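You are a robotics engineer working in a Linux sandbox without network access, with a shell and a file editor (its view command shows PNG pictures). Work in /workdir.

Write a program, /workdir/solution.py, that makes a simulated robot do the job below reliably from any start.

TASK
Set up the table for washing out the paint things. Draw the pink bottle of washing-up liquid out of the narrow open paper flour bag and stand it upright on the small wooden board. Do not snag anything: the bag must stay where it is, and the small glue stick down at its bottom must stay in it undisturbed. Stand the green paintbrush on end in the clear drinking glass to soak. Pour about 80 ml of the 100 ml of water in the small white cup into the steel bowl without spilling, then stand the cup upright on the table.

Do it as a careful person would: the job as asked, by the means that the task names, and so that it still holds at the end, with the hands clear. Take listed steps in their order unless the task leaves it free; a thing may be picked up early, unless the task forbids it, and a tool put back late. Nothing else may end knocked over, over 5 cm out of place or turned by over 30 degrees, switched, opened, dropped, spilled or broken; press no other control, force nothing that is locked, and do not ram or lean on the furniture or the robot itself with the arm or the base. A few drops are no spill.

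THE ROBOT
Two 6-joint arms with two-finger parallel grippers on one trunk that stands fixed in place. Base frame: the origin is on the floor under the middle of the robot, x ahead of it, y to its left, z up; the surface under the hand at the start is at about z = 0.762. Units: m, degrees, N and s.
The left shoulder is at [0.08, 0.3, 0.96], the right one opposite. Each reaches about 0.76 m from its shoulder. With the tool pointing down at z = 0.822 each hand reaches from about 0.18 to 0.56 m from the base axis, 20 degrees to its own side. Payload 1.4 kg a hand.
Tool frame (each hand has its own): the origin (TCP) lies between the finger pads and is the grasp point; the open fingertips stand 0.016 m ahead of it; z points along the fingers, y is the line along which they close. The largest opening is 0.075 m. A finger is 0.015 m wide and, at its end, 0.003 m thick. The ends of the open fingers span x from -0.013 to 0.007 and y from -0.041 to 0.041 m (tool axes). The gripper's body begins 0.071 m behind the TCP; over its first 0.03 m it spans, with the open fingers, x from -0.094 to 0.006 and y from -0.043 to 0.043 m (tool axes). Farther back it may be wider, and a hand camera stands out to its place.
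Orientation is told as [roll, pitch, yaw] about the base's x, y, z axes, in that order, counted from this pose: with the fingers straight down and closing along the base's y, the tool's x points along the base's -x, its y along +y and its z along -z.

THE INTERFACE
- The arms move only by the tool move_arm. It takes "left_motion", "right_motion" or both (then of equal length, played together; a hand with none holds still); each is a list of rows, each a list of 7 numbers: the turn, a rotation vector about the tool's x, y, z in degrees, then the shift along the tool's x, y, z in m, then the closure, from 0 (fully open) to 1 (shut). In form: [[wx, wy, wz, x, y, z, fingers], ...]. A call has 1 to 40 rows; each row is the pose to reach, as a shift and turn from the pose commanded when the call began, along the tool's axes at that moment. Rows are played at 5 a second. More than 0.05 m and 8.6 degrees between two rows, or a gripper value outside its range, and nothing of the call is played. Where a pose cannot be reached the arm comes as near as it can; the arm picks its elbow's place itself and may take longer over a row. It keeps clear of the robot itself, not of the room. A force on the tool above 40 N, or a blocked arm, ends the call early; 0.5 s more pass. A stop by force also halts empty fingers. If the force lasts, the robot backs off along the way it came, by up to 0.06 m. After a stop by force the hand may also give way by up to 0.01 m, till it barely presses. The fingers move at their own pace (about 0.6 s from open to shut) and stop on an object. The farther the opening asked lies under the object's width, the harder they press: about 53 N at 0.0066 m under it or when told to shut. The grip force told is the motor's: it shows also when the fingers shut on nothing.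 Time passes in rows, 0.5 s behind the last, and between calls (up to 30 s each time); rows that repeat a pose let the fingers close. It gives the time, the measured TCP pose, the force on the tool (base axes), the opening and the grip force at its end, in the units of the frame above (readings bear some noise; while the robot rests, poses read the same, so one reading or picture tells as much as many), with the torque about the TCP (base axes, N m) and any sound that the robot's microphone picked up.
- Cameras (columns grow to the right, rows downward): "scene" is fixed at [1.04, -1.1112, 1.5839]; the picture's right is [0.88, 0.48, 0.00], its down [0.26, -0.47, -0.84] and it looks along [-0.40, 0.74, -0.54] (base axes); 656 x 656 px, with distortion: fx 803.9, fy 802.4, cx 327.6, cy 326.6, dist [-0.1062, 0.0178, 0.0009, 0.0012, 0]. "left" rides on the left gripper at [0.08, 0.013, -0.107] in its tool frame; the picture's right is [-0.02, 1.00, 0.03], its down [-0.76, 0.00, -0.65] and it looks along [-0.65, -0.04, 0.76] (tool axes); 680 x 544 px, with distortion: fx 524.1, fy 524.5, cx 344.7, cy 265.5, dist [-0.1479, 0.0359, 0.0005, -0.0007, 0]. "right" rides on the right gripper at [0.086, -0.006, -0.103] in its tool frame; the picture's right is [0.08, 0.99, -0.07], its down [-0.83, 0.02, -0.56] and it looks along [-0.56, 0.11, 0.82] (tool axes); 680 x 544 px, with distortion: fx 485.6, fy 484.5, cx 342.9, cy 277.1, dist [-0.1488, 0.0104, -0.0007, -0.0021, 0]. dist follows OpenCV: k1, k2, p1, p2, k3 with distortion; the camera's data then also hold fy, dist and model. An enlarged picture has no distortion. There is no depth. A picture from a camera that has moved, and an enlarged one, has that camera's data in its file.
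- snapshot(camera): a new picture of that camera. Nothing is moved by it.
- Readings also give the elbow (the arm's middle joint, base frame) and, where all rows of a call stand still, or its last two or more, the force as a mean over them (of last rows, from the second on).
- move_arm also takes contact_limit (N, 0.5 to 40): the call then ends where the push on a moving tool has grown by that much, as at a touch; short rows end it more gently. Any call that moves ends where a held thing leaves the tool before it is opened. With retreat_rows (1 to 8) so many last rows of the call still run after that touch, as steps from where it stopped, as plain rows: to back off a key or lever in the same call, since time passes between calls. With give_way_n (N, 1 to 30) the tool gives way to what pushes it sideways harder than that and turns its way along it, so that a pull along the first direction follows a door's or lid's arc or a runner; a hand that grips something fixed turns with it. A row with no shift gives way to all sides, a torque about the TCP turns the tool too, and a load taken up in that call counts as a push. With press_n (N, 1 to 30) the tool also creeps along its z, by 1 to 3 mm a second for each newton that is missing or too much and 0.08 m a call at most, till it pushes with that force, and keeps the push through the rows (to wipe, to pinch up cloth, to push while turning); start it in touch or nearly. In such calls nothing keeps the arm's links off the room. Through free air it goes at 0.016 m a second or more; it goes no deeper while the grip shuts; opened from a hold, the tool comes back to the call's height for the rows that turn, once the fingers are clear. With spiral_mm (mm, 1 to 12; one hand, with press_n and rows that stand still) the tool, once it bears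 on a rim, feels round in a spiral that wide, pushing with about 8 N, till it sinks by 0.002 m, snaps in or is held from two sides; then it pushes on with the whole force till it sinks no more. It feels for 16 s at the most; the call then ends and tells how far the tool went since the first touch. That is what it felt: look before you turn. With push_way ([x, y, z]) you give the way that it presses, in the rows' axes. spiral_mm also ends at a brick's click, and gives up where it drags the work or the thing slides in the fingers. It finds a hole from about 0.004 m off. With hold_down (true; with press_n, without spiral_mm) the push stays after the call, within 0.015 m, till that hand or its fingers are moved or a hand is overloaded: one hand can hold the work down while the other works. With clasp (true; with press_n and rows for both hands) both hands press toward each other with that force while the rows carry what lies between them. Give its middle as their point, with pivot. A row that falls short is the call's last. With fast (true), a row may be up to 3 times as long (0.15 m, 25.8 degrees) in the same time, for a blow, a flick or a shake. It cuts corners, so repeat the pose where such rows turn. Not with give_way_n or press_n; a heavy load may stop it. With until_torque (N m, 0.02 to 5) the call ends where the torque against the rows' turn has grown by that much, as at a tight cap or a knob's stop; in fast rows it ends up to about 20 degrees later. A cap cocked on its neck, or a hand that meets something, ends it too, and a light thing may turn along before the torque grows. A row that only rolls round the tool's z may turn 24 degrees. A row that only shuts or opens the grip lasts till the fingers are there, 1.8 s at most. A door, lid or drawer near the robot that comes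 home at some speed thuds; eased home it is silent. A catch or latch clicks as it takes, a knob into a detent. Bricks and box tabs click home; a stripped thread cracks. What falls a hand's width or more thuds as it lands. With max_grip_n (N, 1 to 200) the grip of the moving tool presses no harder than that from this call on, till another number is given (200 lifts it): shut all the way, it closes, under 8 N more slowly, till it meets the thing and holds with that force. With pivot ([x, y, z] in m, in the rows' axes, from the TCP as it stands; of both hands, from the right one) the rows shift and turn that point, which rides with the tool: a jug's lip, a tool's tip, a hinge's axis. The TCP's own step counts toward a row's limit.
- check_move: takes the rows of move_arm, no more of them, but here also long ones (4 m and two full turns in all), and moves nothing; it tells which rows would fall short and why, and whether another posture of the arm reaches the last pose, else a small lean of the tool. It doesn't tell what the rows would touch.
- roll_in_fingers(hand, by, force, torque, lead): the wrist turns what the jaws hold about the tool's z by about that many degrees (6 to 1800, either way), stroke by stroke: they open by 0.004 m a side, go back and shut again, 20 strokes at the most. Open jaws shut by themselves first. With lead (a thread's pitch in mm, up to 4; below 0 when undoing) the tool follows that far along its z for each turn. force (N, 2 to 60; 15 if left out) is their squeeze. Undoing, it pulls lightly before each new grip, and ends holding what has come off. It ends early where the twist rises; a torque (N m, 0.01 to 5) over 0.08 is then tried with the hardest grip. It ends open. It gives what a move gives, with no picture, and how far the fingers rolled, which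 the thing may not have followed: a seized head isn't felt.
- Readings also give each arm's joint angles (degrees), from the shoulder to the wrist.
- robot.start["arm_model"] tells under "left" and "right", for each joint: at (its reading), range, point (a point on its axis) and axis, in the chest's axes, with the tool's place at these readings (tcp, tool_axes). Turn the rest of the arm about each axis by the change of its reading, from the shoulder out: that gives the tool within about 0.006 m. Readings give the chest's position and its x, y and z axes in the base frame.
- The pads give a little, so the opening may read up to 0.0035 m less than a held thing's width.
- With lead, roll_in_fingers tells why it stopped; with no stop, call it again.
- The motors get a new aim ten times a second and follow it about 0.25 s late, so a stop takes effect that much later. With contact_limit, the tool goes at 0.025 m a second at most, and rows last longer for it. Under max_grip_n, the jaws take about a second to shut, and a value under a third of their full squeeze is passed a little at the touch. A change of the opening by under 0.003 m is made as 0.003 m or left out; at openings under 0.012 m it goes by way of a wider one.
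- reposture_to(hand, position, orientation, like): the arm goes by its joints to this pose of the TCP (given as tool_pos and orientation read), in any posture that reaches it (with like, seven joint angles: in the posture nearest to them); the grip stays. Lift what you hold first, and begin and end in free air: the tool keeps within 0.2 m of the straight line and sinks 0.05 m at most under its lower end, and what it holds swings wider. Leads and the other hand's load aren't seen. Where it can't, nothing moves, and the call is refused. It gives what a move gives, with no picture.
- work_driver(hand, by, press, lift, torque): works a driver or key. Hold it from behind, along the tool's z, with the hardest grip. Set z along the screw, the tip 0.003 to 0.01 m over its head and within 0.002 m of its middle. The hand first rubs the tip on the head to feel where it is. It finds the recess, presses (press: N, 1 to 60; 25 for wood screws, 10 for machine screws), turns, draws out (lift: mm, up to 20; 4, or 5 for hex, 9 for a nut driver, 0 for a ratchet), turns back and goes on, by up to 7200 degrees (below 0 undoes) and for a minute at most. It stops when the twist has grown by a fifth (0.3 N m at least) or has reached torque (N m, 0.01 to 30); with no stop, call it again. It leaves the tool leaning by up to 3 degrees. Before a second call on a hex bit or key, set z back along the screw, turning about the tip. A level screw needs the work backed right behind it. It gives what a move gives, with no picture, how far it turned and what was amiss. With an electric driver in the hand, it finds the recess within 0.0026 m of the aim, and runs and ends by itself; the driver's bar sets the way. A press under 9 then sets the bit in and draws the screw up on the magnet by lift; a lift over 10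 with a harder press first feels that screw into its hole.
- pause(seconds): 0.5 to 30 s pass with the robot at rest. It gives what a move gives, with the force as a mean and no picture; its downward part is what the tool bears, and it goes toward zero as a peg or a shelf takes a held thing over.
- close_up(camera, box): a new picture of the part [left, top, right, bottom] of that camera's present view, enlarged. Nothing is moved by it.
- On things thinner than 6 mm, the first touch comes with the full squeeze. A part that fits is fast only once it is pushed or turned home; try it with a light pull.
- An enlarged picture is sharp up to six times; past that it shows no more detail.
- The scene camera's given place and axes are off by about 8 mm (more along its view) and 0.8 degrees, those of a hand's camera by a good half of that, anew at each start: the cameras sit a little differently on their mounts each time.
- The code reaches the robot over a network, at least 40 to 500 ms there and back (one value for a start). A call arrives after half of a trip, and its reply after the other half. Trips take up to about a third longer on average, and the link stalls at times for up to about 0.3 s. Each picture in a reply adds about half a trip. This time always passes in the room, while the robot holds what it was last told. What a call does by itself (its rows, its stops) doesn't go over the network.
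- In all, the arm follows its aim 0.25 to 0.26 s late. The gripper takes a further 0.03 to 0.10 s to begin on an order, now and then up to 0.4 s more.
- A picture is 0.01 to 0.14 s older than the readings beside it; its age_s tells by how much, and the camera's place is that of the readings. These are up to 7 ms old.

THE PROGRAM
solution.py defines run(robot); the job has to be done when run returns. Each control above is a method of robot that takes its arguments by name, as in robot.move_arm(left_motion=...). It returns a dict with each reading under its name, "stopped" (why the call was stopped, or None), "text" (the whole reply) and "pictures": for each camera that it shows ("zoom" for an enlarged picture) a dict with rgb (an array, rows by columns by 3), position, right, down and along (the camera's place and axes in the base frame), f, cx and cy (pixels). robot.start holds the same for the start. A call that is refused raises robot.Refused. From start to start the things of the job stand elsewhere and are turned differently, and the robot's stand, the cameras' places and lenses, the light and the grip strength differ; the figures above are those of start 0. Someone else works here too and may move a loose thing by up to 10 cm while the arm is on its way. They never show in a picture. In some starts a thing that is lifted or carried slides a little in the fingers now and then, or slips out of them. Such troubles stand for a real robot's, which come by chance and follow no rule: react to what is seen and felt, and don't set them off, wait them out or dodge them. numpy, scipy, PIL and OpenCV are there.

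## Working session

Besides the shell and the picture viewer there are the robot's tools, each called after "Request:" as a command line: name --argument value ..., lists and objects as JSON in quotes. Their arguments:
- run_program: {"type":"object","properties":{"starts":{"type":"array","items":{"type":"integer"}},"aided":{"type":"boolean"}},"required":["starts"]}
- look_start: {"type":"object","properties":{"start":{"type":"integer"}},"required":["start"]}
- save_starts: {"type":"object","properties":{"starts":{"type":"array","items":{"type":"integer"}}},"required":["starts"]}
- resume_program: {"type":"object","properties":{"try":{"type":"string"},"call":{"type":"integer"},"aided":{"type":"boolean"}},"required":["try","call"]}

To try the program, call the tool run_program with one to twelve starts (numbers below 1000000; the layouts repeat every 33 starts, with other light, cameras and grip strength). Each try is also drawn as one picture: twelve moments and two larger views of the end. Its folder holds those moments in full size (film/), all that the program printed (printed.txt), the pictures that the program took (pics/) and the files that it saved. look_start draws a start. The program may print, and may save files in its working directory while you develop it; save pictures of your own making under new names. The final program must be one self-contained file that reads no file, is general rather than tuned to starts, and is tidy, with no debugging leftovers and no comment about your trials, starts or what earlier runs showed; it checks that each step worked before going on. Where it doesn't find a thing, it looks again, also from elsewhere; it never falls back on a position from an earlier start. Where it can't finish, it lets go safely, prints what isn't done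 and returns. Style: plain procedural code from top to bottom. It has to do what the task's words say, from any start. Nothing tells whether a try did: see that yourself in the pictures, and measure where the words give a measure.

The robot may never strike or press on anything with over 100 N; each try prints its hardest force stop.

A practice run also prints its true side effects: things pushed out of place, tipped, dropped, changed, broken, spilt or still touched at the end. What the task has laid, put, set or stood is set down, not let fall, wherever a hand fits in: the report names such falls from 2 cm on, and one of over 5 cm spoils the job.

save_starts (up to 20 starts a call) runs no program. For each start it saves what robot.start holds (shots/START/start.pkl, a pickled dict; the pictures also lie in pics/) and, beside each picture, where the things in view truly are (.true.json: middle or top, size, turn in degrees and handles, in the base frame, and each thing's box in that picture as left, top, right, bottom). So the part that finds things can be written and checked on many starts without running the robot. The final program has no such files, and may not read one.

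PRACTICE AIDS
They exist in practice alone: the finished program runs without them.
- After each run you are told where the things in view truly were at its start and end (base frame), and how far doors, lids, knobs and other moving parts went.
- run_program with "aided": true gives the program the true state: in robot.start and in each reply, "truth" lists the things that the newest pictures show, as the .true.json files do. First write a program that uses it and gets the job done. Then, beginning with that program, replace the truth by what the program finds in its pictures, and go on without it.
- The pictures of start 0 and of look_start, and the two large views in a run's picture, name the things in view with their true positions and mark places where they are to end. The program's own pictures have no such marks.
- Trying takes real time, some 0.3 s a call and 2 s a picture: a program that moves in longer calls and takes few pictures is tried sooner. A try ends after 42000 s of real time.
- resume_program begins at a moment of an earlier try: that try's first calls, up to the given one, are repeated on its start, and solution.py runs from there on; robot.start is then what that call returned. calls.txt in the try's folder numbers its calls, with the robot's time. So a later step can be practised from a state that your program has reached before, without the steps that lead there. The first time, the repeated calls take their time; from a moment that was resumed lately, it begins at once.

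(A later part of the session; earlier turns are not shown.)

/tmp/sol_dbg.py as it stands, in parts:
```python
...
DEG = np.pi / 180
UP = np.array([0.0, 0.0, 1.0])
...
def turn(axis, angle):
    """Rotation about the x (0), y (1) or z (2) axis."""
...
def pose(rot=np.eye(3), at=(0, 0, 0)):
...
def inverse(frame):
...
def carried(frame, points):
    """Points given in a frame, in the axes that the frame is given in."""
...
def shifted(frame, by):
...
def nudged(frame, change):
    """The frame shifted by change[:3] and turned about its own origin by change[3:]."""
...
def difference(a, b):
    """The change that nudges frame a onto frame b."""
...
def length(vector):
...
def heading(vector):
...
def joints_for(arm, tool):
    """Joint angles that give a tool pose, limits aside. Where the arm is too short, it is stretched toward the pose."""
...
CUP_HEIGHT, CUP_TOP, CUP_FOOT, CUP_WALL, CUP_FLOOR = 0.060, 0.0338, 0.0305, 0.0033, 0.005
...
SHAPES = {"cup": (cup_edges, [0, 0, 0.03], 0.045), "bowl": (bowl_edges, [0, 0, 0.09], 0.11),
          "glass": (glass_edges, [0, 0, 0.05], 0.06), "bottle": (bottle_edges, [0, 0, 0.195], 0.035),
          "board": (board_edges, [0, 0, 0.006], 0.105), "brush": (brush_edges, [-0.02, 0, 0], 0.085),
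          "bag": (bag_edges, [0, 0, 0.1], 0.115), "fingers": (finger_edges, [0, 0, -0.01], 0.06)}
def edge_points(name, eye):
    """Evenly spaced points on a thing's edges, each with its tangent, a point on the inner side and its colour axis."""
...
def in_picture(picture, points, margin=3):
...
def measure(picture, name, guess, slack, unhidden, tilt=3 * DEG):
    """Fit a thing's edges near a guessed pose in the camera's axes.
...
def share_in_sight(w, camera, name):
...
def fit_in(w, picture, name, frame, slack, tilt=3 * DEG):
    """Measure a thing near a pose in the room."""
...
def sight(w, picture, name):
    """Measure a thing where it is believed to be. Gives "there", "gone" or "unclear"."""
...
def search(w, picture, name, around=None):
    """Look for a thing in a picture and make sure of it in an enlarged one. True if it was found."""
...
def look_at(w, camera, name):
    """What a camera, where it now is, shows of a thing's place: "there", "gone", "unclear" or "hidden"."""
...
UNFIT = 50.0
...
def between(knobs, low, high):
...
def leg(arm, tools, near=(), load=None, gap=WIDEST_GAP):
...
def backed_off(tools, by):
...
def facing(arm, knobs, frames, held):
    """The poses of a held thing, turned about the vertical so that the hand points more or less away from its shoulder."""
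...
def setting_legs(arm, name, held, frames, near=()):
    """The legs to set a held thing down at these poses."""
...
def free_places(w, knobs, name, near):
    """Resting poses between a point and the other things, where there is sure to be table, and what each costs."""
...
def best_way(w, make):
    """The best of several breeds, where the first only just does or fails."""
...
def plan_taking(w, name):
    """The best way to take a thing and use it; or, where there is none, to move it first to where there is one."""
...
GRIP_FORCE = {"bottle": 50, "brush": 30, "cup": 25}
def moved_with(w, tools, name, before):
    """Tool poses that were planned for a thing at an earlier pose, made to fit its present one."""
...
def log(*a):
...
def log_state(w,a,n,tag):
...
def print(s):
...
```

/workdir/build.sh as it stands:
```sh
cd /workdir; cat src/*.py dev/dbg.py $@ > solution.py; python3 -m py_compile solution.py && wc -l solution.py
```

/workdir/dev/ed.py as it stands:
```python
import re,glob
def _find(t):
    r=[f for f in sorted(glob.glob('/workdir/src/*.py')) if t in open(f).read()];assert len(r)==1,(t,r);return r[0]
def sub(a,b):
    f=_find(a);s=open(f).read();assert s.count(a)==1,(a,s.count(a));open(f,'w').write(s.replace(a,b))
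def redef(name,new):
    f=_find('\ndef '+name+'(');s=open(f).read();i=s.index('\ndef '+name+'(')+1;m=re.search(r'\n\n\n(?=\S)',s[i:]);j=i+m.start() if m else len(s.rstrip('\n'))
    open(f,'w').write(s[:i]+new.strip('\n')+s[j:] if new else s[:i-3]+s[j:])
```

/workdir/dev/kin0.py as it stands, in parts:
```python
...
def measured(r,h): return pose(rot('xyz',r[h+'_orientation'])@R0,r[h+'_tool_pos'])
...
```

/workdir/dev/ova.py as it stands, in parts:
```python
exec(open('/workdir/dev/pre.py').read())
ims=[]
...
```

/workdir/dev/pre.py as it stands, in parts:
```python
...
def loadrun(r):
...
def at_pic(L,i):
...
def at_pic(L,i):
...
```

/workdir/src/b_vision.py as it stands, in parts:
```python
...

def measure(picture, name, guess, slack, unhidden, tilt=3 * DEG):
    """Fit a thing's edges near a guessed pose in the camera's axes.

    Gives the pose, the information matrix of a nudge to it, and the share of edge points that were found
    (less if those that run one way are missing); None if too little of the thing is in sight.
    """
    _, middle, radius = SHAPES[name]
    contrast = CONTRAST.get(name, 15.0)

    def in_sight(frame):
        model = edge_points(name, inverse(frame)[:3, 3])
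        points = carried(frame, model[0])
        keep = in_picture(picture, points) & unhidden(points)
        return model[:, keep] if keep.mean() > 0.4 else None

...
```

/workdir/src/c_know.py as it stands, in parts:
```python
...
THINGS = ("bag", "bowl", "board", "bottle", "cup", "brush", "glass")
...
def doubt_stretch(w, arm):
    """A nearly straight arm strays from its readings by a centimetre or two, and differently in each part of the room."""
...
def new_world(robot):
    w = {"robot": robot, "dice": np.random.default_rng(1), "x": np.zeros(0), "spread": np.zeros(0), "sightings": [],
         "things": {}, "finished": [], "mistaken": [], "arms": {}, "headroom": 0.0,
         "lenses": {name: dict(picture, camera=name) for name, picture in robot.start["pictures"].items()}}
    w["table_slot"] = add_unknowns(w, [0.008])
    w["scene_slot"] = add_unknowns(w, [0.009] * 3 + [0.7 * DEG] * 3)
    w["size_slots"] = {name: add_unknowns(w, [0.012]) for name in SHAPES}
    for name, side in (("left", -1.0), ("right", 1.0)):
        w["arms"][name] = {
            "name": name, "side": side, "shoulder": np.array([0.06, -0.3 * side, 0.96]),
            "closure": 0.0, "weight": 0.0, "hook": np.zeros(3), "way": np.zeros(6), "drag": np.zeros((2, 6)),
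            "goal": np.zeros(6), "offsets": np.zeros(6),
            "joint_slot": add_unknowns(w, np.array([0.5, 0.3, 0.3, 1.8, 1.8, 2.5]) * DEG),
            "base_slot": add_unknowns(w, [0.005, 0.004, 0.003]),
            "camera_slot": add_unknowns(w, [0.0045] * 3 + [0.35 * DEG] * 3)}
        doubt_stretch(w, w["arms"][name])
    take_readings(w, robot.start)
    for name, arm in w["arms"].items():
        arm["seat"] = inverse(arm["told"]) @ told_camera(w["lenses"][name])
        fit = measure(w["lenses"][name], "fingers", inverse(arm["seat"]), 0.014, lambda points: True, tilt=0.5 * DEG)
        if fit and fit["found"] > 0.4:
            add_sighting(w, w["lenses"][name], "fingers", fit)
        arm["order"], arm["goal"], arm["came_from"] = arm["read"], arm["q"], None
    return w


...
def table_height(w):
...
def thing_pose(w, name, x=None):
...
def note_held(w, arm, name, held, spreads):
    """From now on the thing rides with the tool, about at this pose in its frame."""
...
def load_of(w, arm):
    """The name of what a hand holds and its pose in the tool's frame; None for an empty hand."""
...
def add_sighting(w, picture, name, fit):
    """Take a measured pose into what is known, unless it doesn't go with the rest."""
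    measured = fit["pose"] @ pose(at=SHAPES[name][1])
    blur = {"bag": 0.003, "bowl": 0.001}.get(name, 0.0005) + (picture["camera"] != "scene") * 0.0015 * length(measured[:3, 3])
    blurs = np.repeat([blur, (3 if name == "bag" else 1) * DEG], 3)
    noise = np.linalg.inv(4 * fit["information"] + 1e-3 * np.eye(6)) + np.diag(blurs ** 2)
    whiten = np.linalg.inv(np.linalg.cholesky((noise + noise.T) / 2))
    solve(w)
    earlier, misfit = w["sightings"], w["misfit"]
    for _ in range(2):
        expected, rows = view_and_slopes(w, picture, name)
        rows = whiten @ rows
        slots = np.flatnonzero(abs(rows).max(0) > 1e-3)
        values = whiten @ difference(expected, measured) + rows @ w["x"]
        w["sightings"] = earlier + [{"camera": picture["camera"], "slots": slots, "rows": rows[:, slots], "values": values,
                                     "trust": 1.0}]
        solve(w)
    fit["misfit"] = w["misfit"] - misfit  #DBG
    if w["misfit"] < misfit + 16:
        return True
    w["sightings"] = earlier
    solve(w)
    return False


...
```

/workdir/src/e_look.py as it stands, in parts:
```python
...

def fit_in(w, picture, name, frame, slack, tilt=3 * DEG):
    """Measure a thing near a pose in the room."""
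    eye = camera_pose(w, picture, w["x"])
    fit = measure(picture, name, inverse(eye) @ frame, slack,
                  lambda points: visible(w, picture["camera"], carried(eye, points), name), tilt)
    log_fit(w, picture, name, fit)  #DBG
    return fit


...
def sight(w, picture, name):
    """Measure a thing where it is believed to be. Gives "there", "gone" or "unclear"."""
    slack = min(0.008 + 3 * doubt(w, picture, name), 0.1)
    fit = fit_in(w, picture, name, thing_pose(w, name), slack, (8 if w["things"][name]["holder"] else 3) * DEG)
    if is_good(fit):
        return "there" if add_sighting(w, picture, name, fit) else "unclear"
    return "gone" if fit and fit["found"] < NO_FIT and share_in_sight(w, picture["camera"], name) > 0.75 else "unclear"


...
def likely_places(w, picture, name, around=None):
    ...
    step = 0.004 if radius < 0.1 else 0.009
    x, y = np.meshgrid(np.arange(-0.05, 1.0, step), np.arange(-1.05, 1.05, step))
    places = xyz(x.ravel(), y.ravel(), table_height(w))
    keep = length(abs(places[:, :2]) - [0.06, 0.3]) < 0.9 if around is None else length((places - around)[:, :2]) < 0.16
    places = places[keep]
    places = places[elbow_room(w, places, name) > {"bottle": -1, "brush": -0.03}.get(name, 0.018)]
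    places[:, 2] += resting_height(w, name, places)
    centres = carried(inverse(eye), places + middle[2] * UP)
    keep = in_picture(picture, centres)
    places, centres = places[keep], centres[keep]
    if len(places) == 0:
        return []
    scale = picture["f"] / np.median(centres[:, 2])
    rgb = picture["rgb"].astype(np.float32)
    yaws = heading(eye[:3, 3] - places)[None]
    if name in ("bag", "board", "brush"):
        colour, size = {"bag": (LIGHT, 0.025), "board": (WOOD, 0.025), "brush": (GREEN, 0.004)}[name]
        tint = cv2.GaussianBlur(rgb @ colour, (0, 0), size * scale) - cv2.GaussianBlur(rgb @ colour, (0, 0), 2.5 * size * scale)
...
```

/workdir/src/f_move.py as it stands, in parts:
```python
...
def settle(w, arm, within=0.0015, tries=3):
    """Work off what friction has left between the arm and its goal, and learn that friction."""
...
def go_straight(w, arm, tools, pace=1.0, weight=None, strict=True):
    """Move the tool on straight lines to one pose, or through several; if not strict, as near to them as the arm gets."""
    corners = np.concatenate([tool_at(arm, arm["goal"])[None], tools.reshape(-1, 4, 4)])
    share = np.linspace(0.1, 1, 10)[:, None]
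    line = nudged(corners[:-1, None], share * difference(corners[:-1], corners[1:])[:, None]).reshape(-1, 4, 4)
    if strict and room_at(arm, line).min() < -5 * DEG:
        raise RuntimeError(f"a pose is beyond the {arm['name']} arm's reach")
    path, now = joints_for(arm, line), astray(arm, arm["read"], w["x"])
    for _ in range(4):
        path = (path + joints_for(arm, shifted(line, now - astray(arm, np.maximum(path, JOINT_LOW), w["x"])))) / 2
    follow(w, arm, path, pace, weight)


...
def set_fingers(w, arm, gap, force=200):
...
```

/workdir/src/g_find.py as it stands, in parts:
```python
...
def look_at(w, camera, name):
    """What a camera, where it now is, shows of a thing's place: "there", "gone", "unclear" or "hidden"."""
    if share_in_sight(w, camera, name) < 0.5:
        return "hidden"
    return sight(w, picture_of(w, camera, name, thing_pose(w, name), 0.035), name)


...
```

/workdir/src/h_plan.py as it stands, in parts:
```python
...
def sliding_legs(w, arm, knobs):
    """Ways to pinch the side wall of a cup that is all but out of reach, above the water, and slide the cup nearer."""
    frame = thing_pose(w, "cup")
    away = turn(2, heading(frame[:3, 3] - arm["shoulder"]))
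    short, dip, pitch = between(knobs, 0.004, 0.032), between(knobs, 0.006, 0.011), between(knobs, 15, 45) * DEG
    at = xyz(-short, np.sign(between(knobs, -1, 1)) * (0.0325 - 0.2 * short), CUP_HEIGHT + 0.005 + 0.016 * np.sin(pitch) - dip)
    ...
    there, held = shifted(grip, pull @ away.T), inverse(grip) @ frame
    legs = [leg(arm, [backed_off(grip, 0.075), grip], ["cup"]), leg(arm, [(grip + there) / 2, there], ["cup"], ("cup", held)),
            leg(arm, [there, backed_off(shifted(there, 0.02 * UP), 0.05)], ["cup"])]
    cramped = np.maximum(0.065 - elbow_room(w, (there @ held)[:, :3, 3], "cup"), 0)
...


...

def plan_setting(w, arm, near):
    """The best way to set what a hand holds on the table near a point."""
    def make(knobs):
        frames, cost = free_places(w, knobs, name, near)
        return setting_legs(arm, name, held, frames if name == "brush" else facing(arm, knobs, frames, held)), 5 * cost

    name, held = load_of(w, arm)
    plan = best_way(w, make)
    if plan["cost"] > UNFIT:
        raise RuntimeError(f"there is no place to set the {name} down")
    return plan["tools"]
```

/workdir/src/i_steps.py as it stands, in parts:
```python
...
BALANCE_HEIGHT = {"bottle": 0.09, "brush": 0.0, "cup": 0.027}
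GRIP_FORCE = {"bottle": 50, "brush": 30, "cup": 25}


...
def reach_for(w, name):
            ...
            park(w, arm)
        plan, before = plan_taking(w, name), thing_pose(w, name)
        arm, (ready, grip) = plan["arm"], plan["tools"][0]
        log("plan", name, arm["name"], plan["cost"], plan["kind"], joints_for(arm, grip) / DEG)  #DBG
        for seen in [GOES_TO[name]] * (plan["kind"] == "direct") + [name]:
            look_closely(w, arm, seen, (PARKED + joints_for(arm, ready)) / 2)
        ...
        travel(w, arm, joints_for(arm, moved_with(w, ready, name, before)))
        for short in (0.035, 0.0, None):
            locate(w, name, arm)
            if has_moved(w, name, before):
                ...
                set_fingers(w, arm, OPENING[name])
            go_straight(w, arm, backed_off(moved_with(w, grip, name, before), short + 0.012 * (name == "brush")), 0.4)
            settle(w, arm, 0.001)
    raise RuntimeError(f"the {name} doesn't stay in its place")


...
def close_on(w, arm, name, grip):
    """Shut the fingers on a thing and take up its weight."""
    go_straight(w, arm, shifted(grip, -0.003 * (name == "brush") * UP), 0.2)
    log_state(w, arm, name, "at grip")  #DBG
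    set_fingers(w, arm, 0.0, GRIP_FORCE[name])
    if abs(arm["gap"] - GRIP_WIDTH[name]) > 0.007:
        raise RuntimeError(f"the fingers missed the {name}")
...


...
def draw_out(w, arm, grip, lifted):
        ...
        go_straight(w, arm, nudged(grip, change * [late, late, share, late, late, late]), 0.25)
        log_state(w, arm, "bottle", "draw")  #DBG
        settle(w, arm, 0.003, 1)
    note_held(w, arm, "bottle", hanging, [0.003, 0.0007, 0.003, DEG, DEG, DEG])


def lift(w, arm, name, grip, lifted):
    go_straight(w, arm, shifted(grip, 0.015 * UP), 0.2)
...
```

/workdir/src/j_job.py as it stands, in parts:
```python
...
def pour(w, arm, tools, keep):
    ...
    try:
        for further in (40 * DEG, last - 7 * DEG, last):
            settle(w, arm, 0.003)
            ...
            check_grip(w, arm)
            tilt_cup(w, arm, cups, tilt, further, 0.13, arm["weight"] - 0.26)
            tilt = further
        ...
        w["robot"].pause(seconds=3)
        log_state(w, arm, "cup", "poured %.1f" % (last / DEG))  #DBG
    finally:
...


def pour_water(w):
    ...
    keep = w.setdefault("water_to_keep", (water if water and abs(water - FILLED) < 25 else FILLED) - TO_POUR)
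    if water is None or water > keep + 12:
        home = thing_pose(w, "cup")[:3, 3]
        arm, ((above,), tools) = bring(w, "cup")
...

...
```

```bash
cd /workdir && cat > /tmp/e.py <<'E'
exec(open('/workdir/dev/ed.py').read())
sub('def measure(picture, name, guess, slack, unhidden, tilt=3 * DEG):','def measure(picture, name, guess, slack, unhidden, tilt=3 * DEG, least=0.4):')
sub('keep.mean() > 0.4 else None','keep.mean() > least else None')
sub('None if too little of the thing is in sight.','None if less than the least share of the thing is in sight.')
sub('def fit_in(w, picture, name, frame, slack, tilt=3 * DEG):','def fit_in(w, picture, name, frame, slack, **options):')
sub('carried(eye, points), name), tilt)','carried(eye, points), name), **options)')
sub('''    fit = fit_in(w, picture, name, thing_pose(w, name), slack, (8 if w["things"][name]["holder"] else 3) * DEG)
''','''    options = {"tilt": 8 * DEG, "least": 0.2} if w["things"][name]["holder"] else {}
    fit = fit_in(w, picture, name, thing_pose(w, name), slack, **options)
''')
sub('''    if share_in_sight(w, camera, name) < 0.5:
        return "hidden"''','''    if share_in_sight(w, camera, name) < (0.25 if w["things"][name]["holder"] == camera else 0.5):
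        return "hidden"''')
sub('''    whiten = np.linalg.inv(np.linalg.cholesky''','''    if name != "fingers" and w["things"][name]["holder"]:
        depth_blur = measured[:3, 3] * length(measured[:3, 3]) * 0.001 / SHAPES[name][2]
        noise[:3, :3] += np.outer(depth_blur, depth_blur)
    whiten = np.linalg.inv(np.linalg.cholesky''')
# firm grip
sub('GRIP_FORCE = {"bottle": 50, "brush": 30, "cup": 25}\n','')
sub('''    """Shut the fingers on a thing and take up its weight."""''','''    """Shut the fingers on a thing, gently and then firmly, and take up its weight."""''')
sub('''    set_fingers(w, arm, 0.0, GRIP_FORCE[name])
''','''    set_fingers(w, arm, 0.0, 25)
    set_fingers(w, arm, 0.0)
''')
# stages
sub('''        for short in (0.035, 0.0, None):
''','''        stretched = joints_for(arm, grip)[2] < 55 * DEG
        for short in ((0.47, 0.24, 0.1, 0.0, None) if stretched else (0.47, 0.0, None)):
''')
sub('''            go_straight(w, arm, backed_off(moved_with(w, grip, name, before), short + 0.012 * (name == "brush")), 0.4)
''','''            stage = nudged(grip, (short + 0.16 * (name == "brush")) * difference(grip, ready))
            go_straight(w, arm, moved_with(w, stage, name, before), 0.4)
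''')
sub('''    legs = [leg(arm, [backed_off(grip, 0.075), grip], ["cup"]), leg(arm, [(grip + there) / 2, there], ["cup"], ("cup", held)),
''','''    legs = [leg(arm, [backed_off(shifted(grip, 0.035 * UP), 0.02), grip], ["cup"]),
            leg(arm, [(grip + there) / 2, there], ["cup"], ("cup", held)),
''')
redef('plan_setting','''
def plan_setting(w, arm, near):
    """The best way to set what a hand holds on the table near a point. A cup may touch down with its far edge first."""
    def make(knobs):
        frames, cost = free_places(w, knobs, name, near)
        frames = frames if name == "brush" else facing(arm, knobs, frames, held)
        lean = np.maximum(between(knobs, -10, 14), 0) * DEG * (name == "cup")
        edge = pose(turn(2, heading(inverse(held)[:3, 2]))) @ pose(at=[CUP_FOOT, 0, 0])
        return setting_legs(arm, name, held, frames @ edge @ pose(turn(1, lean)) @ inverse(edge)), 5 * cost + 25 * lean

    name, held = load_of(w, arm)
    plan = best_way(w, make)
    if plan["cost"] > 3 * UNFIT:
        raise RuntimeError(f"there is no place to set the {name} down")
    return plan["tools"]
''')
sub('''        plan, before = plan_taking(w, name), thing_pose(w, name)
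        arm, (ready, grip) = plan["arm"], plan["tools"][0]
''','''        plan, before = plan_taking(w, name), thing_pose(w, name)
        arm, (ready, grip) = plan["arm"], plan["tools"][0]
        doubt_stretch(w, arm)
''')
sub('''        log_state(w, arm, "bottle", "draw")  #DBG
        settle(w, arm, 0.003, 1)
''','''        log_state(w, arm, "bottle", "draw")  #DBG
        settle(w, arm, 0.003, 1)
        if arm["read"][2] < 58 * DEG:
            note_held(w, arm, "bottle", hanging, [0.002, 0.0007, 0.002, DEG, DEG, DEG])
            look_at(w, "scene", "bottle")
''')
sub('''        for _ in range(4):
            if len(w["things"]) < len(THINGS):''','''        for _ in range(7):
            if len(w["things"]) < len(THINGS):''')
E
python3 /tmp/e.py; bash build.sh
```

```text
2018 solution.py
```

```bash
cd /workdir && grep -r -A2 -i "empty slice" runs/01*/printed.txt runs/00[89]*/printed.txt | cut -c1-250 | head -12; cat > /tmp/g.py <<'E'
exec(open('/workdir/dev/pre.py').read())
d=np.random.default_rng(0)
for n in SHAPES:
    E=d.normal(size=(1500,3))*d.random((1500,1))**2
    c=np.array([edge_points(n,e).shape[1] for e in E]);print(n,c.min(),E[c.argmin()])
E
python3 /tmp/g.py
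```

```text
runs/011_start38/printed.txt:solution.py:930: RuntimeWarning: Mean of empty slice.
runs/011_start38/printed.txt-  scores[group] = edge_strength(gradients, at, normal, model[3, ::every], CONTRAST.get(name, 15.0)).mean(1)
runs/011_start38/printed.txt-
numpy/_core/_methods.py:136: RuntimeWarning: invalid value encountered in divide
cup 0 [-0.01 -0.    0.  ]
bowl 100 [ 0.65 -0.08  0.41]
glass 109 [ 0.02 -0.01 -0.03]
bottle 24 [-0.  0.  0.]
board 84 [-0.   -0.05 -0.02]
brush 66 [ 0.01 -0.01  0.  ]
bag 50 [-0.   -0.02  0.02]
fingers 70 [ 0.25 -0.11 -0.55]
```

```bash
cd /workdir && cat > /tmp/e.py <<'E'
exec(open('/workdir/dev/ed.py').read())
sub('    keep = in_picture(picture, centres)\n','    keep = in_picture(picture, centres) & (centres[:, 2] > 1.5 * radius)\n')
sub('''    if water is None or water > keep + 12:
        home''','''    if (water or w["water_left"]) > keep + 12:
        home''')
sub('''        log_state(w, arm, "cup", "poured''','''        w["water_left"] = keep
        log_state(w, arm, "cup", "poured''')
sub('"arms": {}, "headroom": 0.0,','"arms": {}, "headroom": 0.0, "water_left": np.inf,')
E
python3 /tmp/e.py; bash build.sh; python3 dev/t8.py 5 17 29; cat > /tmp/g.py <<'E'
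exec(open('/workdir/dev/pre.py').read())
L=loadrun('11_62');w,p=at_pic(L,134);a=w['arms']['right']
T=plan_setting(w,a,np.array([.567,-.435,.77]));f=T[0][1]@load_of(w,a)[1];print(f[:3,3],np.arccos(f[2,2])/DEG,table_height(w))
E
python3 /tmp/g.py
```

```text
2019 solution.py
 5 | l 2.0  | r 4.8  | r 13.5 slide p20 at[33.35  9.24 59.99] 26s
17 | l 2.0  | r 3.2  | r 15.6 slide p24 at[-30.44  23.63  61.97] 35s
29 | l 2.1  | r 5.9 relay | r 11.8  p32 z37 psi75 off91 h162-119 27s
[ 0.57 -0.44  0.77] 2.679808377710687 0.7679084084488941
```

Request:
run_program --starts '[34,36,41,44,47,48,52,53,54,55,57,58]' --aided true

```text
start 34: the program ran to its end; ended at 446 s after 231 calls; force stops 0; side effects: none; picture: runs/016_start34/film.png
truly, at the start (base frame, m): washing-up liquid middle [0.65, -0.477, 0.873], turned -132.0 degrees; breakfast board middle [0.642, -0.22, 0.764], turned 172.0 degrees; paintbrush middle [0.406, -0.374, 0.764], turned -82.0 degrees; glass top [0.145, -0.771, 0.767], turned -19.0 degrees; paint cup middle [0.581, -0.707, 0.788], turned -37.0 degrees; steel bowl middle [0.348, -0.827, 0.804], turned -26.0 degrees; glass middle [0.145, -0.771, 0.806], turned -19.0 degrees
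truly, at the end (base frame, m): washing-up liquid middle [0.647, -0.219, 0.882], turned -108.0 degrees; breakfast board middle [0.642, -0.22, 0.764], turned 172.0 degrees; paintbrush middle [0.148, -0.799, 0.857], turned 100.0 degrees; paint cup middle [0.58, -0.705, 0.788], turned -44.0 degrees; steel bowl middle [0.348, -0.827, 0.804], turned -26.0 degrees; wall table top [1.2, -1.068, 0.758], turned -128.0 degrees

start 36: the program ran to its end; ended at 330 s after 215 calls; force stops 0; side effects: none; picture: runs/016_start36/film.png
truly, at the start (base frame, m): washing-up liquid middle [0.596, -0.433, 0.868], turned -137.0 degrees; breakfast board middle [0.62, -0.215, 0.759], turned -156.0 degrees; paintbrush middle [0.409, -0.376, 0.759], turned 84.0 degrees; glass top [0.546, -0.568, 0.762], turned -75.0 degrees; paint cup middle [0.13, -0.603, 0.783], turned 152.0 degrees; steel bowl middle [0.312, -0.786, 0.799], turned 126.0 degrees; glass middle [0.546, -0.568, 0.801], turned -75.0 degrees; bag of flour middle [0.585, -0.443, 0.847], turned -137.0 degrees
truly, at the end (base frame, m): washing-up liquid middle [0.622, -0.217, 0.877], turned -113.0 degrees; breakfast board middle [0.62, -0.215, 0.759], turned -156.0 degrees; paintbrush middle [0.572, -0.578, 0.852], turned 161.0 degrees; glass top [0.546, -0.568, 0.762], turned -75.0 degrees; paint cup middle [0.128, -0.605, 0.783], turned 167.0 degrees; steel bowl middle [0.312, -0.786, 0.799], turned 126.0 degrees; wall table top [1.11, -1.088, 0.753], turned -133.0 degrees; bag of flour middle [0.585, -0.443, 0.847], turned -137.0 degrees

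start 41: the program ran to its end; ended at 285 s after 231 calls; force stops 0; side effects: none; picture: runs/016_start41/film.png
truly, at the start (base frame, m): washing-up liquid middle [0.588, -0.012, 0.881], turned -88.0 degrees; breakfast board middle [0.511, 0.255, 0.771], turned 154.0 degrees; paintbrush middle [0.459, -0.119, 0.772], turned -51.0 degrees; glass top [0.624, -0.153, 0.774], turned -61.0 degrees; paint cup middle [0.415, -0.343, 0.795], turned -97.0 degrees; steel bowl middle [0.638, -0.433, 0.811], turned -154.0 degrees; glass middle [0.624, -0.153, 0.813], turned -61.0 degrees; bag of flour middle [0.589, -0.027, 0.859], turned -88.0 degrees
truly, at the end (base frame, m): washing-up liquid middle [0.51, 0.256, 0.89], turned -65.0 degrees; breakfast board middle [0.511, 0.255, 0.771], turned 154.0 degrees; paintbrush middle [0.653, -0.147, 0.864], turned -175.0 degrees; glass top [0.624, -0.153, 0.774], turned -61.0 degrees; paint cup middle [0.417, -0.344, 0.795], turned -55.0 degrees; steel bowl middle [0.638, -0.433, 0.811], turned -154.0 degrees; wall table top [1.576, 0.067, 0.765], turned -85.0 degrees; glass middle [0.624, -0.153, 0.813], turned -61.0 degrees

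start 44: the program ran to its end; ended at 331 s after 226 calls; force stops 0; side effects: none; picture: runs/016_start44/film.png
truly, at the start (base frame, m): washing-up liquid middle [0.608, 0.222, 0.875], turned -93.0 degrees; breakfast board middle [0.486, 0.351, 0.765], turned -10.0 degrees; paintbrush middle [0.436, 0.14, 0.766], turned -96.0 degrees; glass top [0.601, 0.059, 0.768], turned 21.0 degrees; paint cup middle [0.336, -0.277, 0.789], turned -96.0 degrees; steel bowl middle [0.697, -0.2, 0.805], turned -148.0 degrees; bag of flour middle [0.607, 0.207, 0.853], turned -93.0 degrees; glass middle [0.601, 0.059, 0.807], turned 21.0 degrees
truly, at the end (base frame, m): washing-up liquid middle [0.489, 0.352, 0.884], turned -77.0 degrees; breakfast board middle [0.486, 0.351, 0.765], turned -10.0 degrees; paintbrush middle [0.627, 0.046, 0.859], turned 158.0 degrees; glass top [0.601, 0.059, 0.768], turned 21.0 degrees; paint cup middle [0.335, -0.277, 0.789], turned -91.0 degrees; steel bowl middle [0.697, -0.2, 0.805], turned -148.0 degrees; wall table top [1.588, 0.005, 0.759], turned -89.0 degrees; bag of flour middle [0.607, 0.207, 0.853], turned -93.0 degrees

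start 47: the program ran to its end; ended at 363 s after 289 calls; force stops 0; side effects: none; picture: runs/016_start47/film.png
truly, at the start (base frame, m): washing-up liquid middle [0.513, 0.059, 0.868], turned -93.0 degrees; breakfast board middle [0.461, 0.287, 0.759], turned 77.0 degrees; paintbrush middle [0.393, -0.042, 0.759], turned 67.0 degrees; glass top [0.524, -0.093, 0.762], turned -169.0 degrees; paint cup middle [0.335, -0.27, 0.783], turned -133.0 degrees; steel bowl middle [0.593, -0.335, 0.799], turned 134.0 degrees; glass middle [0.524, -0.093, 0.801], turned -169.0 degrees; bag of flour middle [0.512, 0.044, 0.847], turned -93.0 degrees
truly, at the end (base frame, m): washing-up liquid middle [0.466, 0.288, 0.877], turned -65.0 degrees; breakfast board middle [0.461, 0.287, 0.759], turned 77.0 degrees; paintbrush middle [0.551, -0.105, 0.852], turned 153.0 degrees; glass top [0.523, -0.093, 0.762], turned -169.0 degrees; paint cup middle [0.335, -0.271, 0.783], turned -115.0 degrees; steel bowl middle [0.593, -0.335, 0.799], turned 134.0 degrees; wall table top [1.557, -0.069, 0.753], turned -89.0 degrees; bag of flour middle [0.512, 0.044, 0.847], turned -93.0 degrees; glass middle [0.523, -0.093, 0.801], turned -169.0 degrees
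Trouble: the left arm was stopped (stopped in row 5 (left hand): the held thing left the tool; the commanded pose is now the measured one).

start 48: the program ran to its end; ended at 412 s after 241 calls; force stops 0; side effects: none; picture: runs/016_start48/film.png
truly, at the start (base frame, m): washing-up liquid middle [0.576, -0.01, 0.877], turned -93.0 degrees; breakfast board middle [0.539, 0.202, 0.768], turned 86.0 degrees; paintbrush middle [0.4, -0.054, 0.768], turned -104.0 degrees; glass top [0.645, -0.201, 0.771], turned 94.0 degrees; paint cup middle [0.419, -0.347, 0.792], turned -143.0 degrees; steel bowl middle [0.659, -0.421, 0.808], turned 25.0 degrees; glass middle [0.645, -0.201, 0.81], turned 94.0 degrees; bag of flour middle [0.575, -0.025, 0.856], turned -93.0 degrees
truly, at the end (base frame, m): washing-up liquid middle [0.54, 0.21, 0.886], turned -72.0 degrees; breakfast board middle [0.539, 0.202, 0.768], turned 86.0 degrees; paintbrush middle [0.673, -0.192, 0.861], turned -168.0 degrees; glass top [0.645, -0.201, 0.771], turned 94.0 degrees; paint cup middle [0.422, -0.347, 0.792], turned -164.0 degrees; steel bowl middle [0.659, -0.421, 0.808], turned 25.0 degrees; wall table top [1.565, -0.048, 0.762], turned -89.0 degrees

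start 52: the program ran to its end; ended at 386 s after 289 calls; force stops 0; side effects: none; picture: runs/016_start52/film.png
truly, at the start (base frame, m): washing-up liquid middle [0.587, -0.018, 0.877], turned -89.0 degrees; breakfast board middle [0.43, 0.199, 0.767], turned 8.0 degrees; paintbrush middle [0.523, -0.166, 0.768], turned 178.0 degrees; glass top [0.695, -0.097, 0.77], turned 11.0 degrees; paint cup middle [0.356, -0.379, 0.791], turned -54.0 degrees; steel bowl middle [0.627, -0.448, 0.807], turned 132.0 degrees; bag of flour middle [0.587, -0.033, 0.855], turned -89.0 degrees; glass middle [0.695, -0.097, 0.809], turned 11.0 degrees
truly, at the end (base frame, m): washing-up liquid middle [0.43, 0.199, 0.886], turned -63.0 degrees; breakfast board middle [0.43, 0.199, 0.767], turned 8.0 degrees; paintbrush middle [0.726, -0.102, 0.869], turned 172.0 degrees; glass top [0.695, -0.097, 0.77], turned 11.0 degrees; paint cup middle [0.356, -0.383, 0.791], turned 44.0 degrees; steel bowl middle [0.627, -0.448, 0.807], turned 132.0 degrees; wall table top [1.576, 0.03, 0.761], turned -85.0 degrees
Trouble: the right arm was stopped (stopped in row 4 (right hand): the held thing left the tool; the commanded pose is now the measured one).

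start 53: the program ran to its end; ended at 315 s after 243 calls; force stops 0; side effects: none; picture: runs/016_start53/film.png
truly, at the start (base frame, m): washing-up liquid middle [0.639, 0.053, 0.871], turned -95.0 degrees; breakfast board middle [0.698, 0.234, 0.762], turned 51.0 degrees; paintbrush middle [0.428, -0.122, 0.762], turned -126.0 degrees; paint cup middle [0.398, -0.452, 0.786], turned -85.0 degrees; steel bowl middle [0.719, -0.368, 0.802], turned 11.0 degrees; glass middle [0.607, -0.083, 0.804], turned -162.0 degrees; bag of flour middle [0.637, 0.038, 0.85], turned -95.0 degrees
truly, at the end (base frame, m): washing-up liquid middle [0.702, 0.232, 0.88], turned -73.0 degrees; breakfast board middle [0.698, 0.234, 0.762], turned 51.0 degrees; paintbrush middle [0.635, -0.085, 0.855], turned 175.0 degrees; glass top [0.607, -0.083, 0.765], turned -162.0 degrees; paint cup middle [0.399, -0.451, 0.786], turned -65.0 degrees; steel bowl middle [0.719, -0.368, 0.802], turned 11.0 degrees; wall table top [1.541, -0.103, 0.756], turned -91.0 degrees

start 54: the program ran to its end; ended at 343 s after 226 calls; force stops 0; side effects: none; picture: runs/016_start54/film.png
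truly, at the start (base frame, m): washing-up liquid middle [0.679, 0.031, 0.88], turned -95.0 degrees; breakfast board middle [0.739, 0.324, 0.77], turned -43.0 degrees; paintbrush middle [0.514, -0.124, 0.771], turned -69.0 degrees; glass top [0.44, -0.31, 0.773], turned -134.0 degrees; paint cup middle [0.701, -0.183, 0.795], turned 170.0 degrees; steel bowl middle [0.724, -0.379, 0.811], turned 16.0 degrees; glass middle [0.44, -0.31, 0.813], turned -134.0 degrees; bag of flour middle [0.677, 0.016, 0.858], turned -95.0 degrees
truly, at the end (base frame, m): washing-up liquid middle [0.739, 0.325, 0.889], turned -69.0 degrees; breakfast board middle [0.739, 0.324, 0.77], turned -43.0 degrees; paintbrush middle [0.467, -0.316, 0.864], turned 169.0 degrees; glass top [0.44, -0.31, 0.773], turned -134.0 degrees; paint cup middle [0.701, -0.183, 0.795], turned 163.0 degrees; steel bowl middle [0.724, -0.379, 0.811], turned 16.0 degrees; wall table top [1.578, -0.129, 0.764], turned -92.0 degrees; glass middle [0.44, -0.31, 0.813], turned -134.0 degrees

start 55: the program ran to its end; ended at 353 s after 220 calls; force stops 0; side effects: none; picture: runs/016_start55/film.png
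truly, at the start (base frame, m): washing-up liquid middle [0.587, 0.159, 0.882], turned -85.0 degrees; breakfast board middle [0.6, 0.372, 0.773], turned 171.0 degrees; paintbrush middle [0.383, -0.092, 0.773], turned -108.0 degrees; glass top [0.568, -0.012, 0.776], turned -174.0 degrees; paint cup middle [0.436, -0.265, 0.797], turned -134.0 degrees; steel bowl middle [0.702, -0.253, 0.813], turned 76.0 degrees; bag of flour middle [0.589, 0.144, 0.861], turned -85.0 degrees; glass middle [0.568, -0.012, 0.815], turned -174.0 degrees
truly, at the end (base frame, m): washing-up liquid middle [0.603, 0.372, 0.891], turned -62.0 degrees; breakfast board middle [0.6, 0.372, 0.773], turned 171.0 degrees; paintbrush middle [0.594, -0.003, 0.866], turned -158.0 degrees; glass top [0.568, -0.012, 0.776], turned -174.0 degrees; paint cup middle [0.438, -0.262, 0.797], turned -127.0 degrees; steel bowl middle [0.702, -0.253, 0.813], turned 76.0 degrees; wall table top [1.548, 0.17, 0.767], turned -81.0 degrees; bag of flour middle [0.589, 0.144, 0.861], turned -85.0 degrees

start 57: the program ran to its end; ended at 342 s after 219 calls; force stops 0; side effects: none; picture: runs/016_start57/film.png
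truly, at the start (base frame, m): washing-up liquid middle [0.554, -0.043, 0.874], turned -92.0 degrees; breakfast board middle [0.387, 0.163, 0.764], turned -158.0 degrees; paintbrush middle [0.354, -0.06, 0.765], turned -140.0 degrees; glass top [0.574, -0.207, 0.767], turned -17.0 degrees; paint cup middle [0.377, -0.493, 0.789], turned 7.0 degrees; steel bowl middle [0.626, -0.408, 0.805], turned 55.0 degrees; glass middle [0.574, -0.207, 0.807], turned -17.0 degrees; bag of flour middle [0.554, -0.058, 0.852], turned -92.0 degrees
truly, at the end (base frame, m): washing-up liquid middle [0.386, 0.168, 0.883], turned -64.0 degrees; breakfast board middle [0.387, 0.162, 0.764], turned -158.0 degrees; paintbrush middle [0.603, -0.213, 0.858], turned 170.0 degrees; glass top [0.574, -0.207, 0.767], turned -17.0 degrees; paint cup middle [0.38, -0.494, 0.789], turned 16.0 degrees; steel bowl middle [0.626, -0.408, 0.805], turned 55.0 degrees; wall table top [1.546, -0.005, 0.759], turned -88.0 degrees; glass middle [0.574, -0.207, 0.807], turned -17.0 degrees; bag of flour middle [0.554, -0.058, 0.852], turned -92.0 degrees

start 58: the program ran to its end; ended at 375 s after 238 calls; force stops 0; side effects: none; picture: runs/016_start58/film.png
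truly, at the start (base frame, m): washing-up liquid middle [0.605, 0.103, 0.874], turned -94.0 degrees; breakfast board middle [0.706, 0.275, 0.764], turned 61.0 degrees; paintbrush middle [0.411, 0.025, 0.765], turned -99.0 degrees; glass top [0.715, 0.015, 0.767], turned -18.0 degrees; paint cup middle [0.329, -0.393, 0.789], turned -107.0 degrees; steel bowl middle [0.64, -0.331, 0.805], turned 23.0 degrees; bag of flour middle [0.604, 0.088, 0.852], turned -94.0 degrees; glass middle [0.715, 0.015, 0.807], turned -18.0 degrees
truly, at the end (base frame, m): washing-up liquid middle [0.708, 0.274, 0.883], turned -83.0 degrees; breakfast board middle [0.706, 0.275, 0.764], turned 61.0 degrees; paintbrush middle [0.743, 0.025, 0.858], turned -165.0 degrees; glass top [0.715, 0.015, 0.767], turned -18.0 degrees; paint cup middle [0.329, -0.394, 0.789], turned -142.0 degrees; steel bowl middle [0.64, -0.331, 0.805], turned 23.0 degrees; wall table top [1.582, -0.114, 0.759], turned -91.0 degrees
```

```bash
cd /workdir && cat > dev/sum.py <<'E'
import sys,glob,re,numpy as np
for d in sorted(glob.glob('/workdir/runs/%03d_*'%int(sys.argv[1]))):
    T=open(d+'/log.txt').read();L=T.split('\n')
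    ml=re.findall(r'water step (\S+) \S+ ml (\S+)',T)
    th=[l for l in L if ' things ' in l][0];b=np.median([[float(x) for x in m.split()] for m in re.findall(r'\[(.*?)\]',th)],0)
    E=[(np.linalg.norm(np.array([float(x) for x in re.search(r'err \[(.*?)\]',l)[1].split()])-b),l.split()[0],l.split()[1]) for l in L if ' err ' in l]
    G=[(l.split()[0],g) for l in L if 'grip change' in l for g in [[float(x) for x in re.search(r'\[(.*?)\]',l)[1].split()]] if max(map(abs,g))>3.5]
    print(d.split('start')[1],'ml',*[f'{float(b):.0f}({a})' for a,b in ml],'| ref',T.count('REFUSED'),'poor',T.count('poor'),'|',*[k+str(T.count(k)) for k in('AGAIN','MOVED','TROUBLE','MISTAKEN','not confirmed','no route','relay','slide') if k in T],'| err',*['%s:%s:%.0f'%(t,n,e) for e,t,n in sorted(E)[::-1][:2]],'| slides',*[f'{t}:{g[0]:.0f},{g[1]:.0f},{g[2]:.0f}' for t,g in G])
E
python3 dev/sum.py 16; ./lg 16_52 200 300 | cut -c1-140; ./lg 16_47 | grep -B3 '!!' | cut -c1-140
```

```text
34 ml 99(0.22) 21(0.04) | ref 1 poor 3 | not confirmed1 | err 137:grip:6 150:down:4 | slides 231:-5,2,1
36 ml 99(0.21) 18(0.20) | ref 0 poor 3 | | err 266:grip:4 300:grip:4 | slides
41 ml 99(0.21) 18(0.17) | ref 3 poor 8 | | err 246:poured:11 239:grip:7 | slides
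44 ml 99(0.17) 22(0.13) | ref 1 poor 9 | | err 91:draw:3 105:grip:2 | slides
47 ml 99(0.21) 20(0.15) | ref 1 poor 15 | TROUBLE1 | err 138:draw:6 141:grip:6 | slides 141:1,4,0
48 ml 99(0.21) 19(0.18) | ref 0 poor 3 | AGAIN2 | err 335:grip:7 313:grip:6 | slides 197:-5,2,0 302:-3,0,-6 313:-4,1,-4 322:4,-2,-2
52 ml 99(0.18) 18(0.15) | ref 1 poor 4 | TROUBLE1 | err 321:grip:9 345:poured:8 | slides 321:-7,4,-5 330:7,-5,4
53 ml 99(0.16) 20(0.16) | ref 1 poor 4 | AGAIN1 | err 154:grip:9 159:grip:7 | slides 154:-9,2,2
54 ml 99(0.23) 25(0.01) | ref 0 poor 2 | | err 330:down:3 274:grip:3 | slides
55 ml 99(0.20) 19(0.16) | ref 0 poor 5 | | err 101:draw:5 98:draw:5 | slides
57 ml 99(0.16) 22(0.19) | ref 1 poor 5 | | err 104:grip:6 90:draw:6 | slides
58 ml 99(0.19) 24(0.17) | ref 1 poor 5 | not confirmed1 | err 126:down:7 116:grip:4 | slides 344:2,-1,-4
214 at grip off [-1.6 -0.4 2.6 -0.2 0.4 -0. ] gap 40.0 #77 err [-8.1 -1.1 2.5] tilt 0 0
222 lifted off [ 3.8 -1.9 10.3 0. -1.3 -0.4] gap 11.0 #78 err [-10.3 0.1 1.6] tilt 19 2
222 grip change [ 0.3 1.7 -0.7] off [ 3.8 -1.9 10.3 0. -1.3 -0.4] gap 11.0 #80 err [-10.1 0.3 -0.7] tilt 19 2
233 grip change [2.4 0.5 0.1] off [ 0. -1. -0.8 0.1 -0.1 -0.2] gap 10.8 #86 err [-8.4 1. 1.9] tilt 90 90
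244 leaning off [-0.2 0.8 0.1 0.2 -0.3 0.2] gap 10.8 #87 err [-8.6 0.2 -0.1] tilt 86 82
262 == pour_water
265 level picture 93
265 water step 0.18 43.75 ml 99.15
269 plan cup right 3.26 direct [ 0.8 8.3 159.5 -24.5 128.3 38.9]
294 at grip off [ 1.3 0.1 1.3 -0. -0. 0.2] gap 74.4 #103 err [-10.9 0.7 5.7] tilt 0 0
300 extra weight -0.01
 35 plan bottle left 2.18 direct [ 26.8 13.7 128.1 -36.5 89. 0.2]
 56 at grip off [ 0.6 -0. -0.8 0.1 -0. -0.1] gap 75.0 #32 err [-1.2 7.5 2.2] tilt 0 0 bag [0.512, 0.044, 0.847] 0
 64 extra weight 0.42
 68 !! ['stopped in row 5 (left hand): the held thing left the tool; the commanded pose is now the measured one']
```

```bash
cd /workdir && ./lg 16_52 299 380 all | grep -v -E "bag|board|bottle|glass|brush"| cut -c1-140; ./lg 16_41 215 260 all | grep -E "cup|err" | cut -c1-140;  ./lg 16_53 140 175 all | grep -E "brush|err" | cut -c1-140
```

```text
300 extra weight -0.01
302 lifted off [-1.7 0.7 -2.1 0.1 0.4 0.4] gap 65.6 #104 err [-10.8 0.5 5.4] tilt 0 0
302 . 105 right cup 0.84 misfit 0 
302 . 106 scene cup 0.75 misfit 4 
302 grip change [ 0.1 -0.2 0.1] off [-1.7 0.7 -2.1 0.1 0.3 0.4] gap 65.6 #107 err [-10.5 1. 5.5] tilt 0 1
302 . 108 scene bowl 0.87 misfit 1 
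302 . 108 scene cup 0.72 misfit 9 
315 . 110 scene bowl 0.82 misfit 7 
315 . 111 right cup 0.83 misfit 0 
315 grip change [-1.1 0. 1.2] off [-1.8 1. -2.7 0.3 0.2 -0.1] gap 65.6 #112 err [-8.9 0.4 7.1] tilt 0 1
317 pour psi 37 lip [-3.7 7.9 96.8] 79.31 grip [-3. 1.6 37. ] pitch 37
321 . 113 scene bowl 0.88 misfit 11 
321 . 114 right cup 0.64 misfit 4 
321 grip change [-6.7 3.9 -4.8] off [ 2.6 -1.1 0.9 -0. -0.8 0.3] gap 65.6 #115 err [-1. 3.7 7.6] tilt 17 14
330 . 116 scene bowl 0.85 misfit 2 
330 . 117 right cup 0.81 misfit 4 
330 grip change [ 7.4 -5.3 3.5] off [ 2.8 0.1 -0.3 0.5 -0.8 0.1] gap 65.6 #118 err [-9.1 0.2 6. ] tilt 42 42
338 . 119 scene bowl 0.85 misfit 2 
338 . 120 right cup 0.86 misfit 0 
338 grip change [ 0.4 0.2 -0.3] off [-1. 1.5 -0.9 -0.1 0.2 0.1] gap 65.6 #121 err [-6.2 -3.8 6.1] tilt 60 59
345 poured 66.6 off [-0.9 -0.6 -0.1 0. -0. -0.3] gap 65.6 #122 err [-4.1 -7.1 7.9] tilt 67 67
357 . 123 right cup 0.83 misfit 2 
357 grip change [-0.9 0.7 1.6] off [ 0.2 -2.2 -0.3 -0.7 -0.1 0. ] gap 65.6 #124 err [-9.7 0.8 6.9] tilt 1 2
357 . 125 scene bowl 0.84 misfit 10 
373 down off [ 2. -1.1 2.6 -0.1 -0.4 -0.1] gap 65.2 #127 err [-8.7 1.8 5.4] tilt 2 0
378 . 128 scene cup 0.86 misfit 1 
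219 . 95 right cup 0.80 misfit 0 
219 . 96 scene cup 0.74 misfit 2 
219 grip change [-0.8 0.3 0.7] off [ 0.4 0.1 -0.8 0. 0. 0.2] gap 60.9 #97 err [-10.2 2.3 1.3] tilt 0 1
225 . 99 right cup 0.83 misfit 0 
225 . 100 scene cup 0.80 misfit 1 
225 grip change [ 1.4 -0.3 0.3] off [ 0.4 0.7 -0.9 0.2 0.1 -0. ] gap 60.9 #101 err [-10.5 2.3 1.1] tilt 17 18
232 . 103 right cup 0.80 misfit 0 
232 . 104 scene cup 0.84 misfit 0 
232 grip change [-0.8 -0.1 -0.9] off [-0.5 0. -1.7 0. 0. -0. ] gap 60.9 #105 err [-10.1 1.9 2.2] tilt 39 39
239 . 107 right cup 0.79 misfit 0 
239 . 108 scene cup 0.83 misfit 18 REFUSED
239 grip change [-0.3 -0.4 -0.3] off [-0.2 -1. 0.4 -0.3 -0. -0.1] gap 60.9 #109 err [-4.1 3.9 4.3] tilt 60 60
246 poured 66.6 off [-0.7 0.5 -0.6 0. 0.2 0. ] gap 60.9 #110 err [-1. 5.4 5.7] tilt 67 67
258 . 111 right cup 0.81 misfit 0 
258 . 112 scene cup 0.72 misfit 1 
258 grip change [0.4 1.3 1. ] off [ 0.2 -0.8 -0.4 0.2 0.1 0.1] gap 60.9 #113 err [-10. 1.3 2.5] tilt 0 1
258 . 114 scene cup 0.75 misfit 1 
143 lifted off [-1. 0.7 -2. -0.3 -0.2 0.1] gap 11.2 #58 err [ 8.3 -0.9 1. ] tilt 21 1
143 . 59 right brush 0.87 misfit 0 
143 grip change [ 0.2 2.1 -1.3] off [-1. 0.7 -2. -0.3 -0.2 0.1] gap 11.2 #60 err [ 8.5 -0.7 -2.2] tilt 21 2
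154 . 64 right brush 0.84 misfit 1 
154 . 65 scene brush 0.86 misfit 9 
154 grip change [-9.4 2.5 1.7] off [ 0.7 0. 2.7 0.2 -0.2 -0. ] gap 10.8 #66 err [10.3 -2.2 9.8] tilt 90 89
154 . 67 scene brush 0.84 misfit 1 
159 . 70 right brush 0.75 misfit 0 
159 . 71 scene brush 0.86 misfit 2 
159 grip change [ 2.2 -0.7 -0.7] off [ 0.4 0.8 -0.8 -0.1 0.2 -0.1] gap 10.8 #72 err [ 9.4 -0.6 7.9] tilt 91 91
170 leaning off [ 1.8 1.3 6.4 0.3 -1.3 0.2] gap 10.8 #73 err [11.5 -2. 6.2] tilt 78 78
```

```bash
cd /workdir && cat > /tmp/e.py <<'E'
exec(open('/workdir/dev/ed.py').read())
sub('''        for further in (40 * DEG, last - 7 * DEG, last):''','''        for further, lighter in ((40 * DEG, 0.2), (last - 7 * DEG, 0.4), (last, 0.2), (last, 0.0)):''')
sub('''0.13, arm["weight"] - 0.26)''','''0.13, arm["weight"] - lighter)''')
E
python3 /tmp/e.py; bash build.sh
```

```text
2019 solution.py
```

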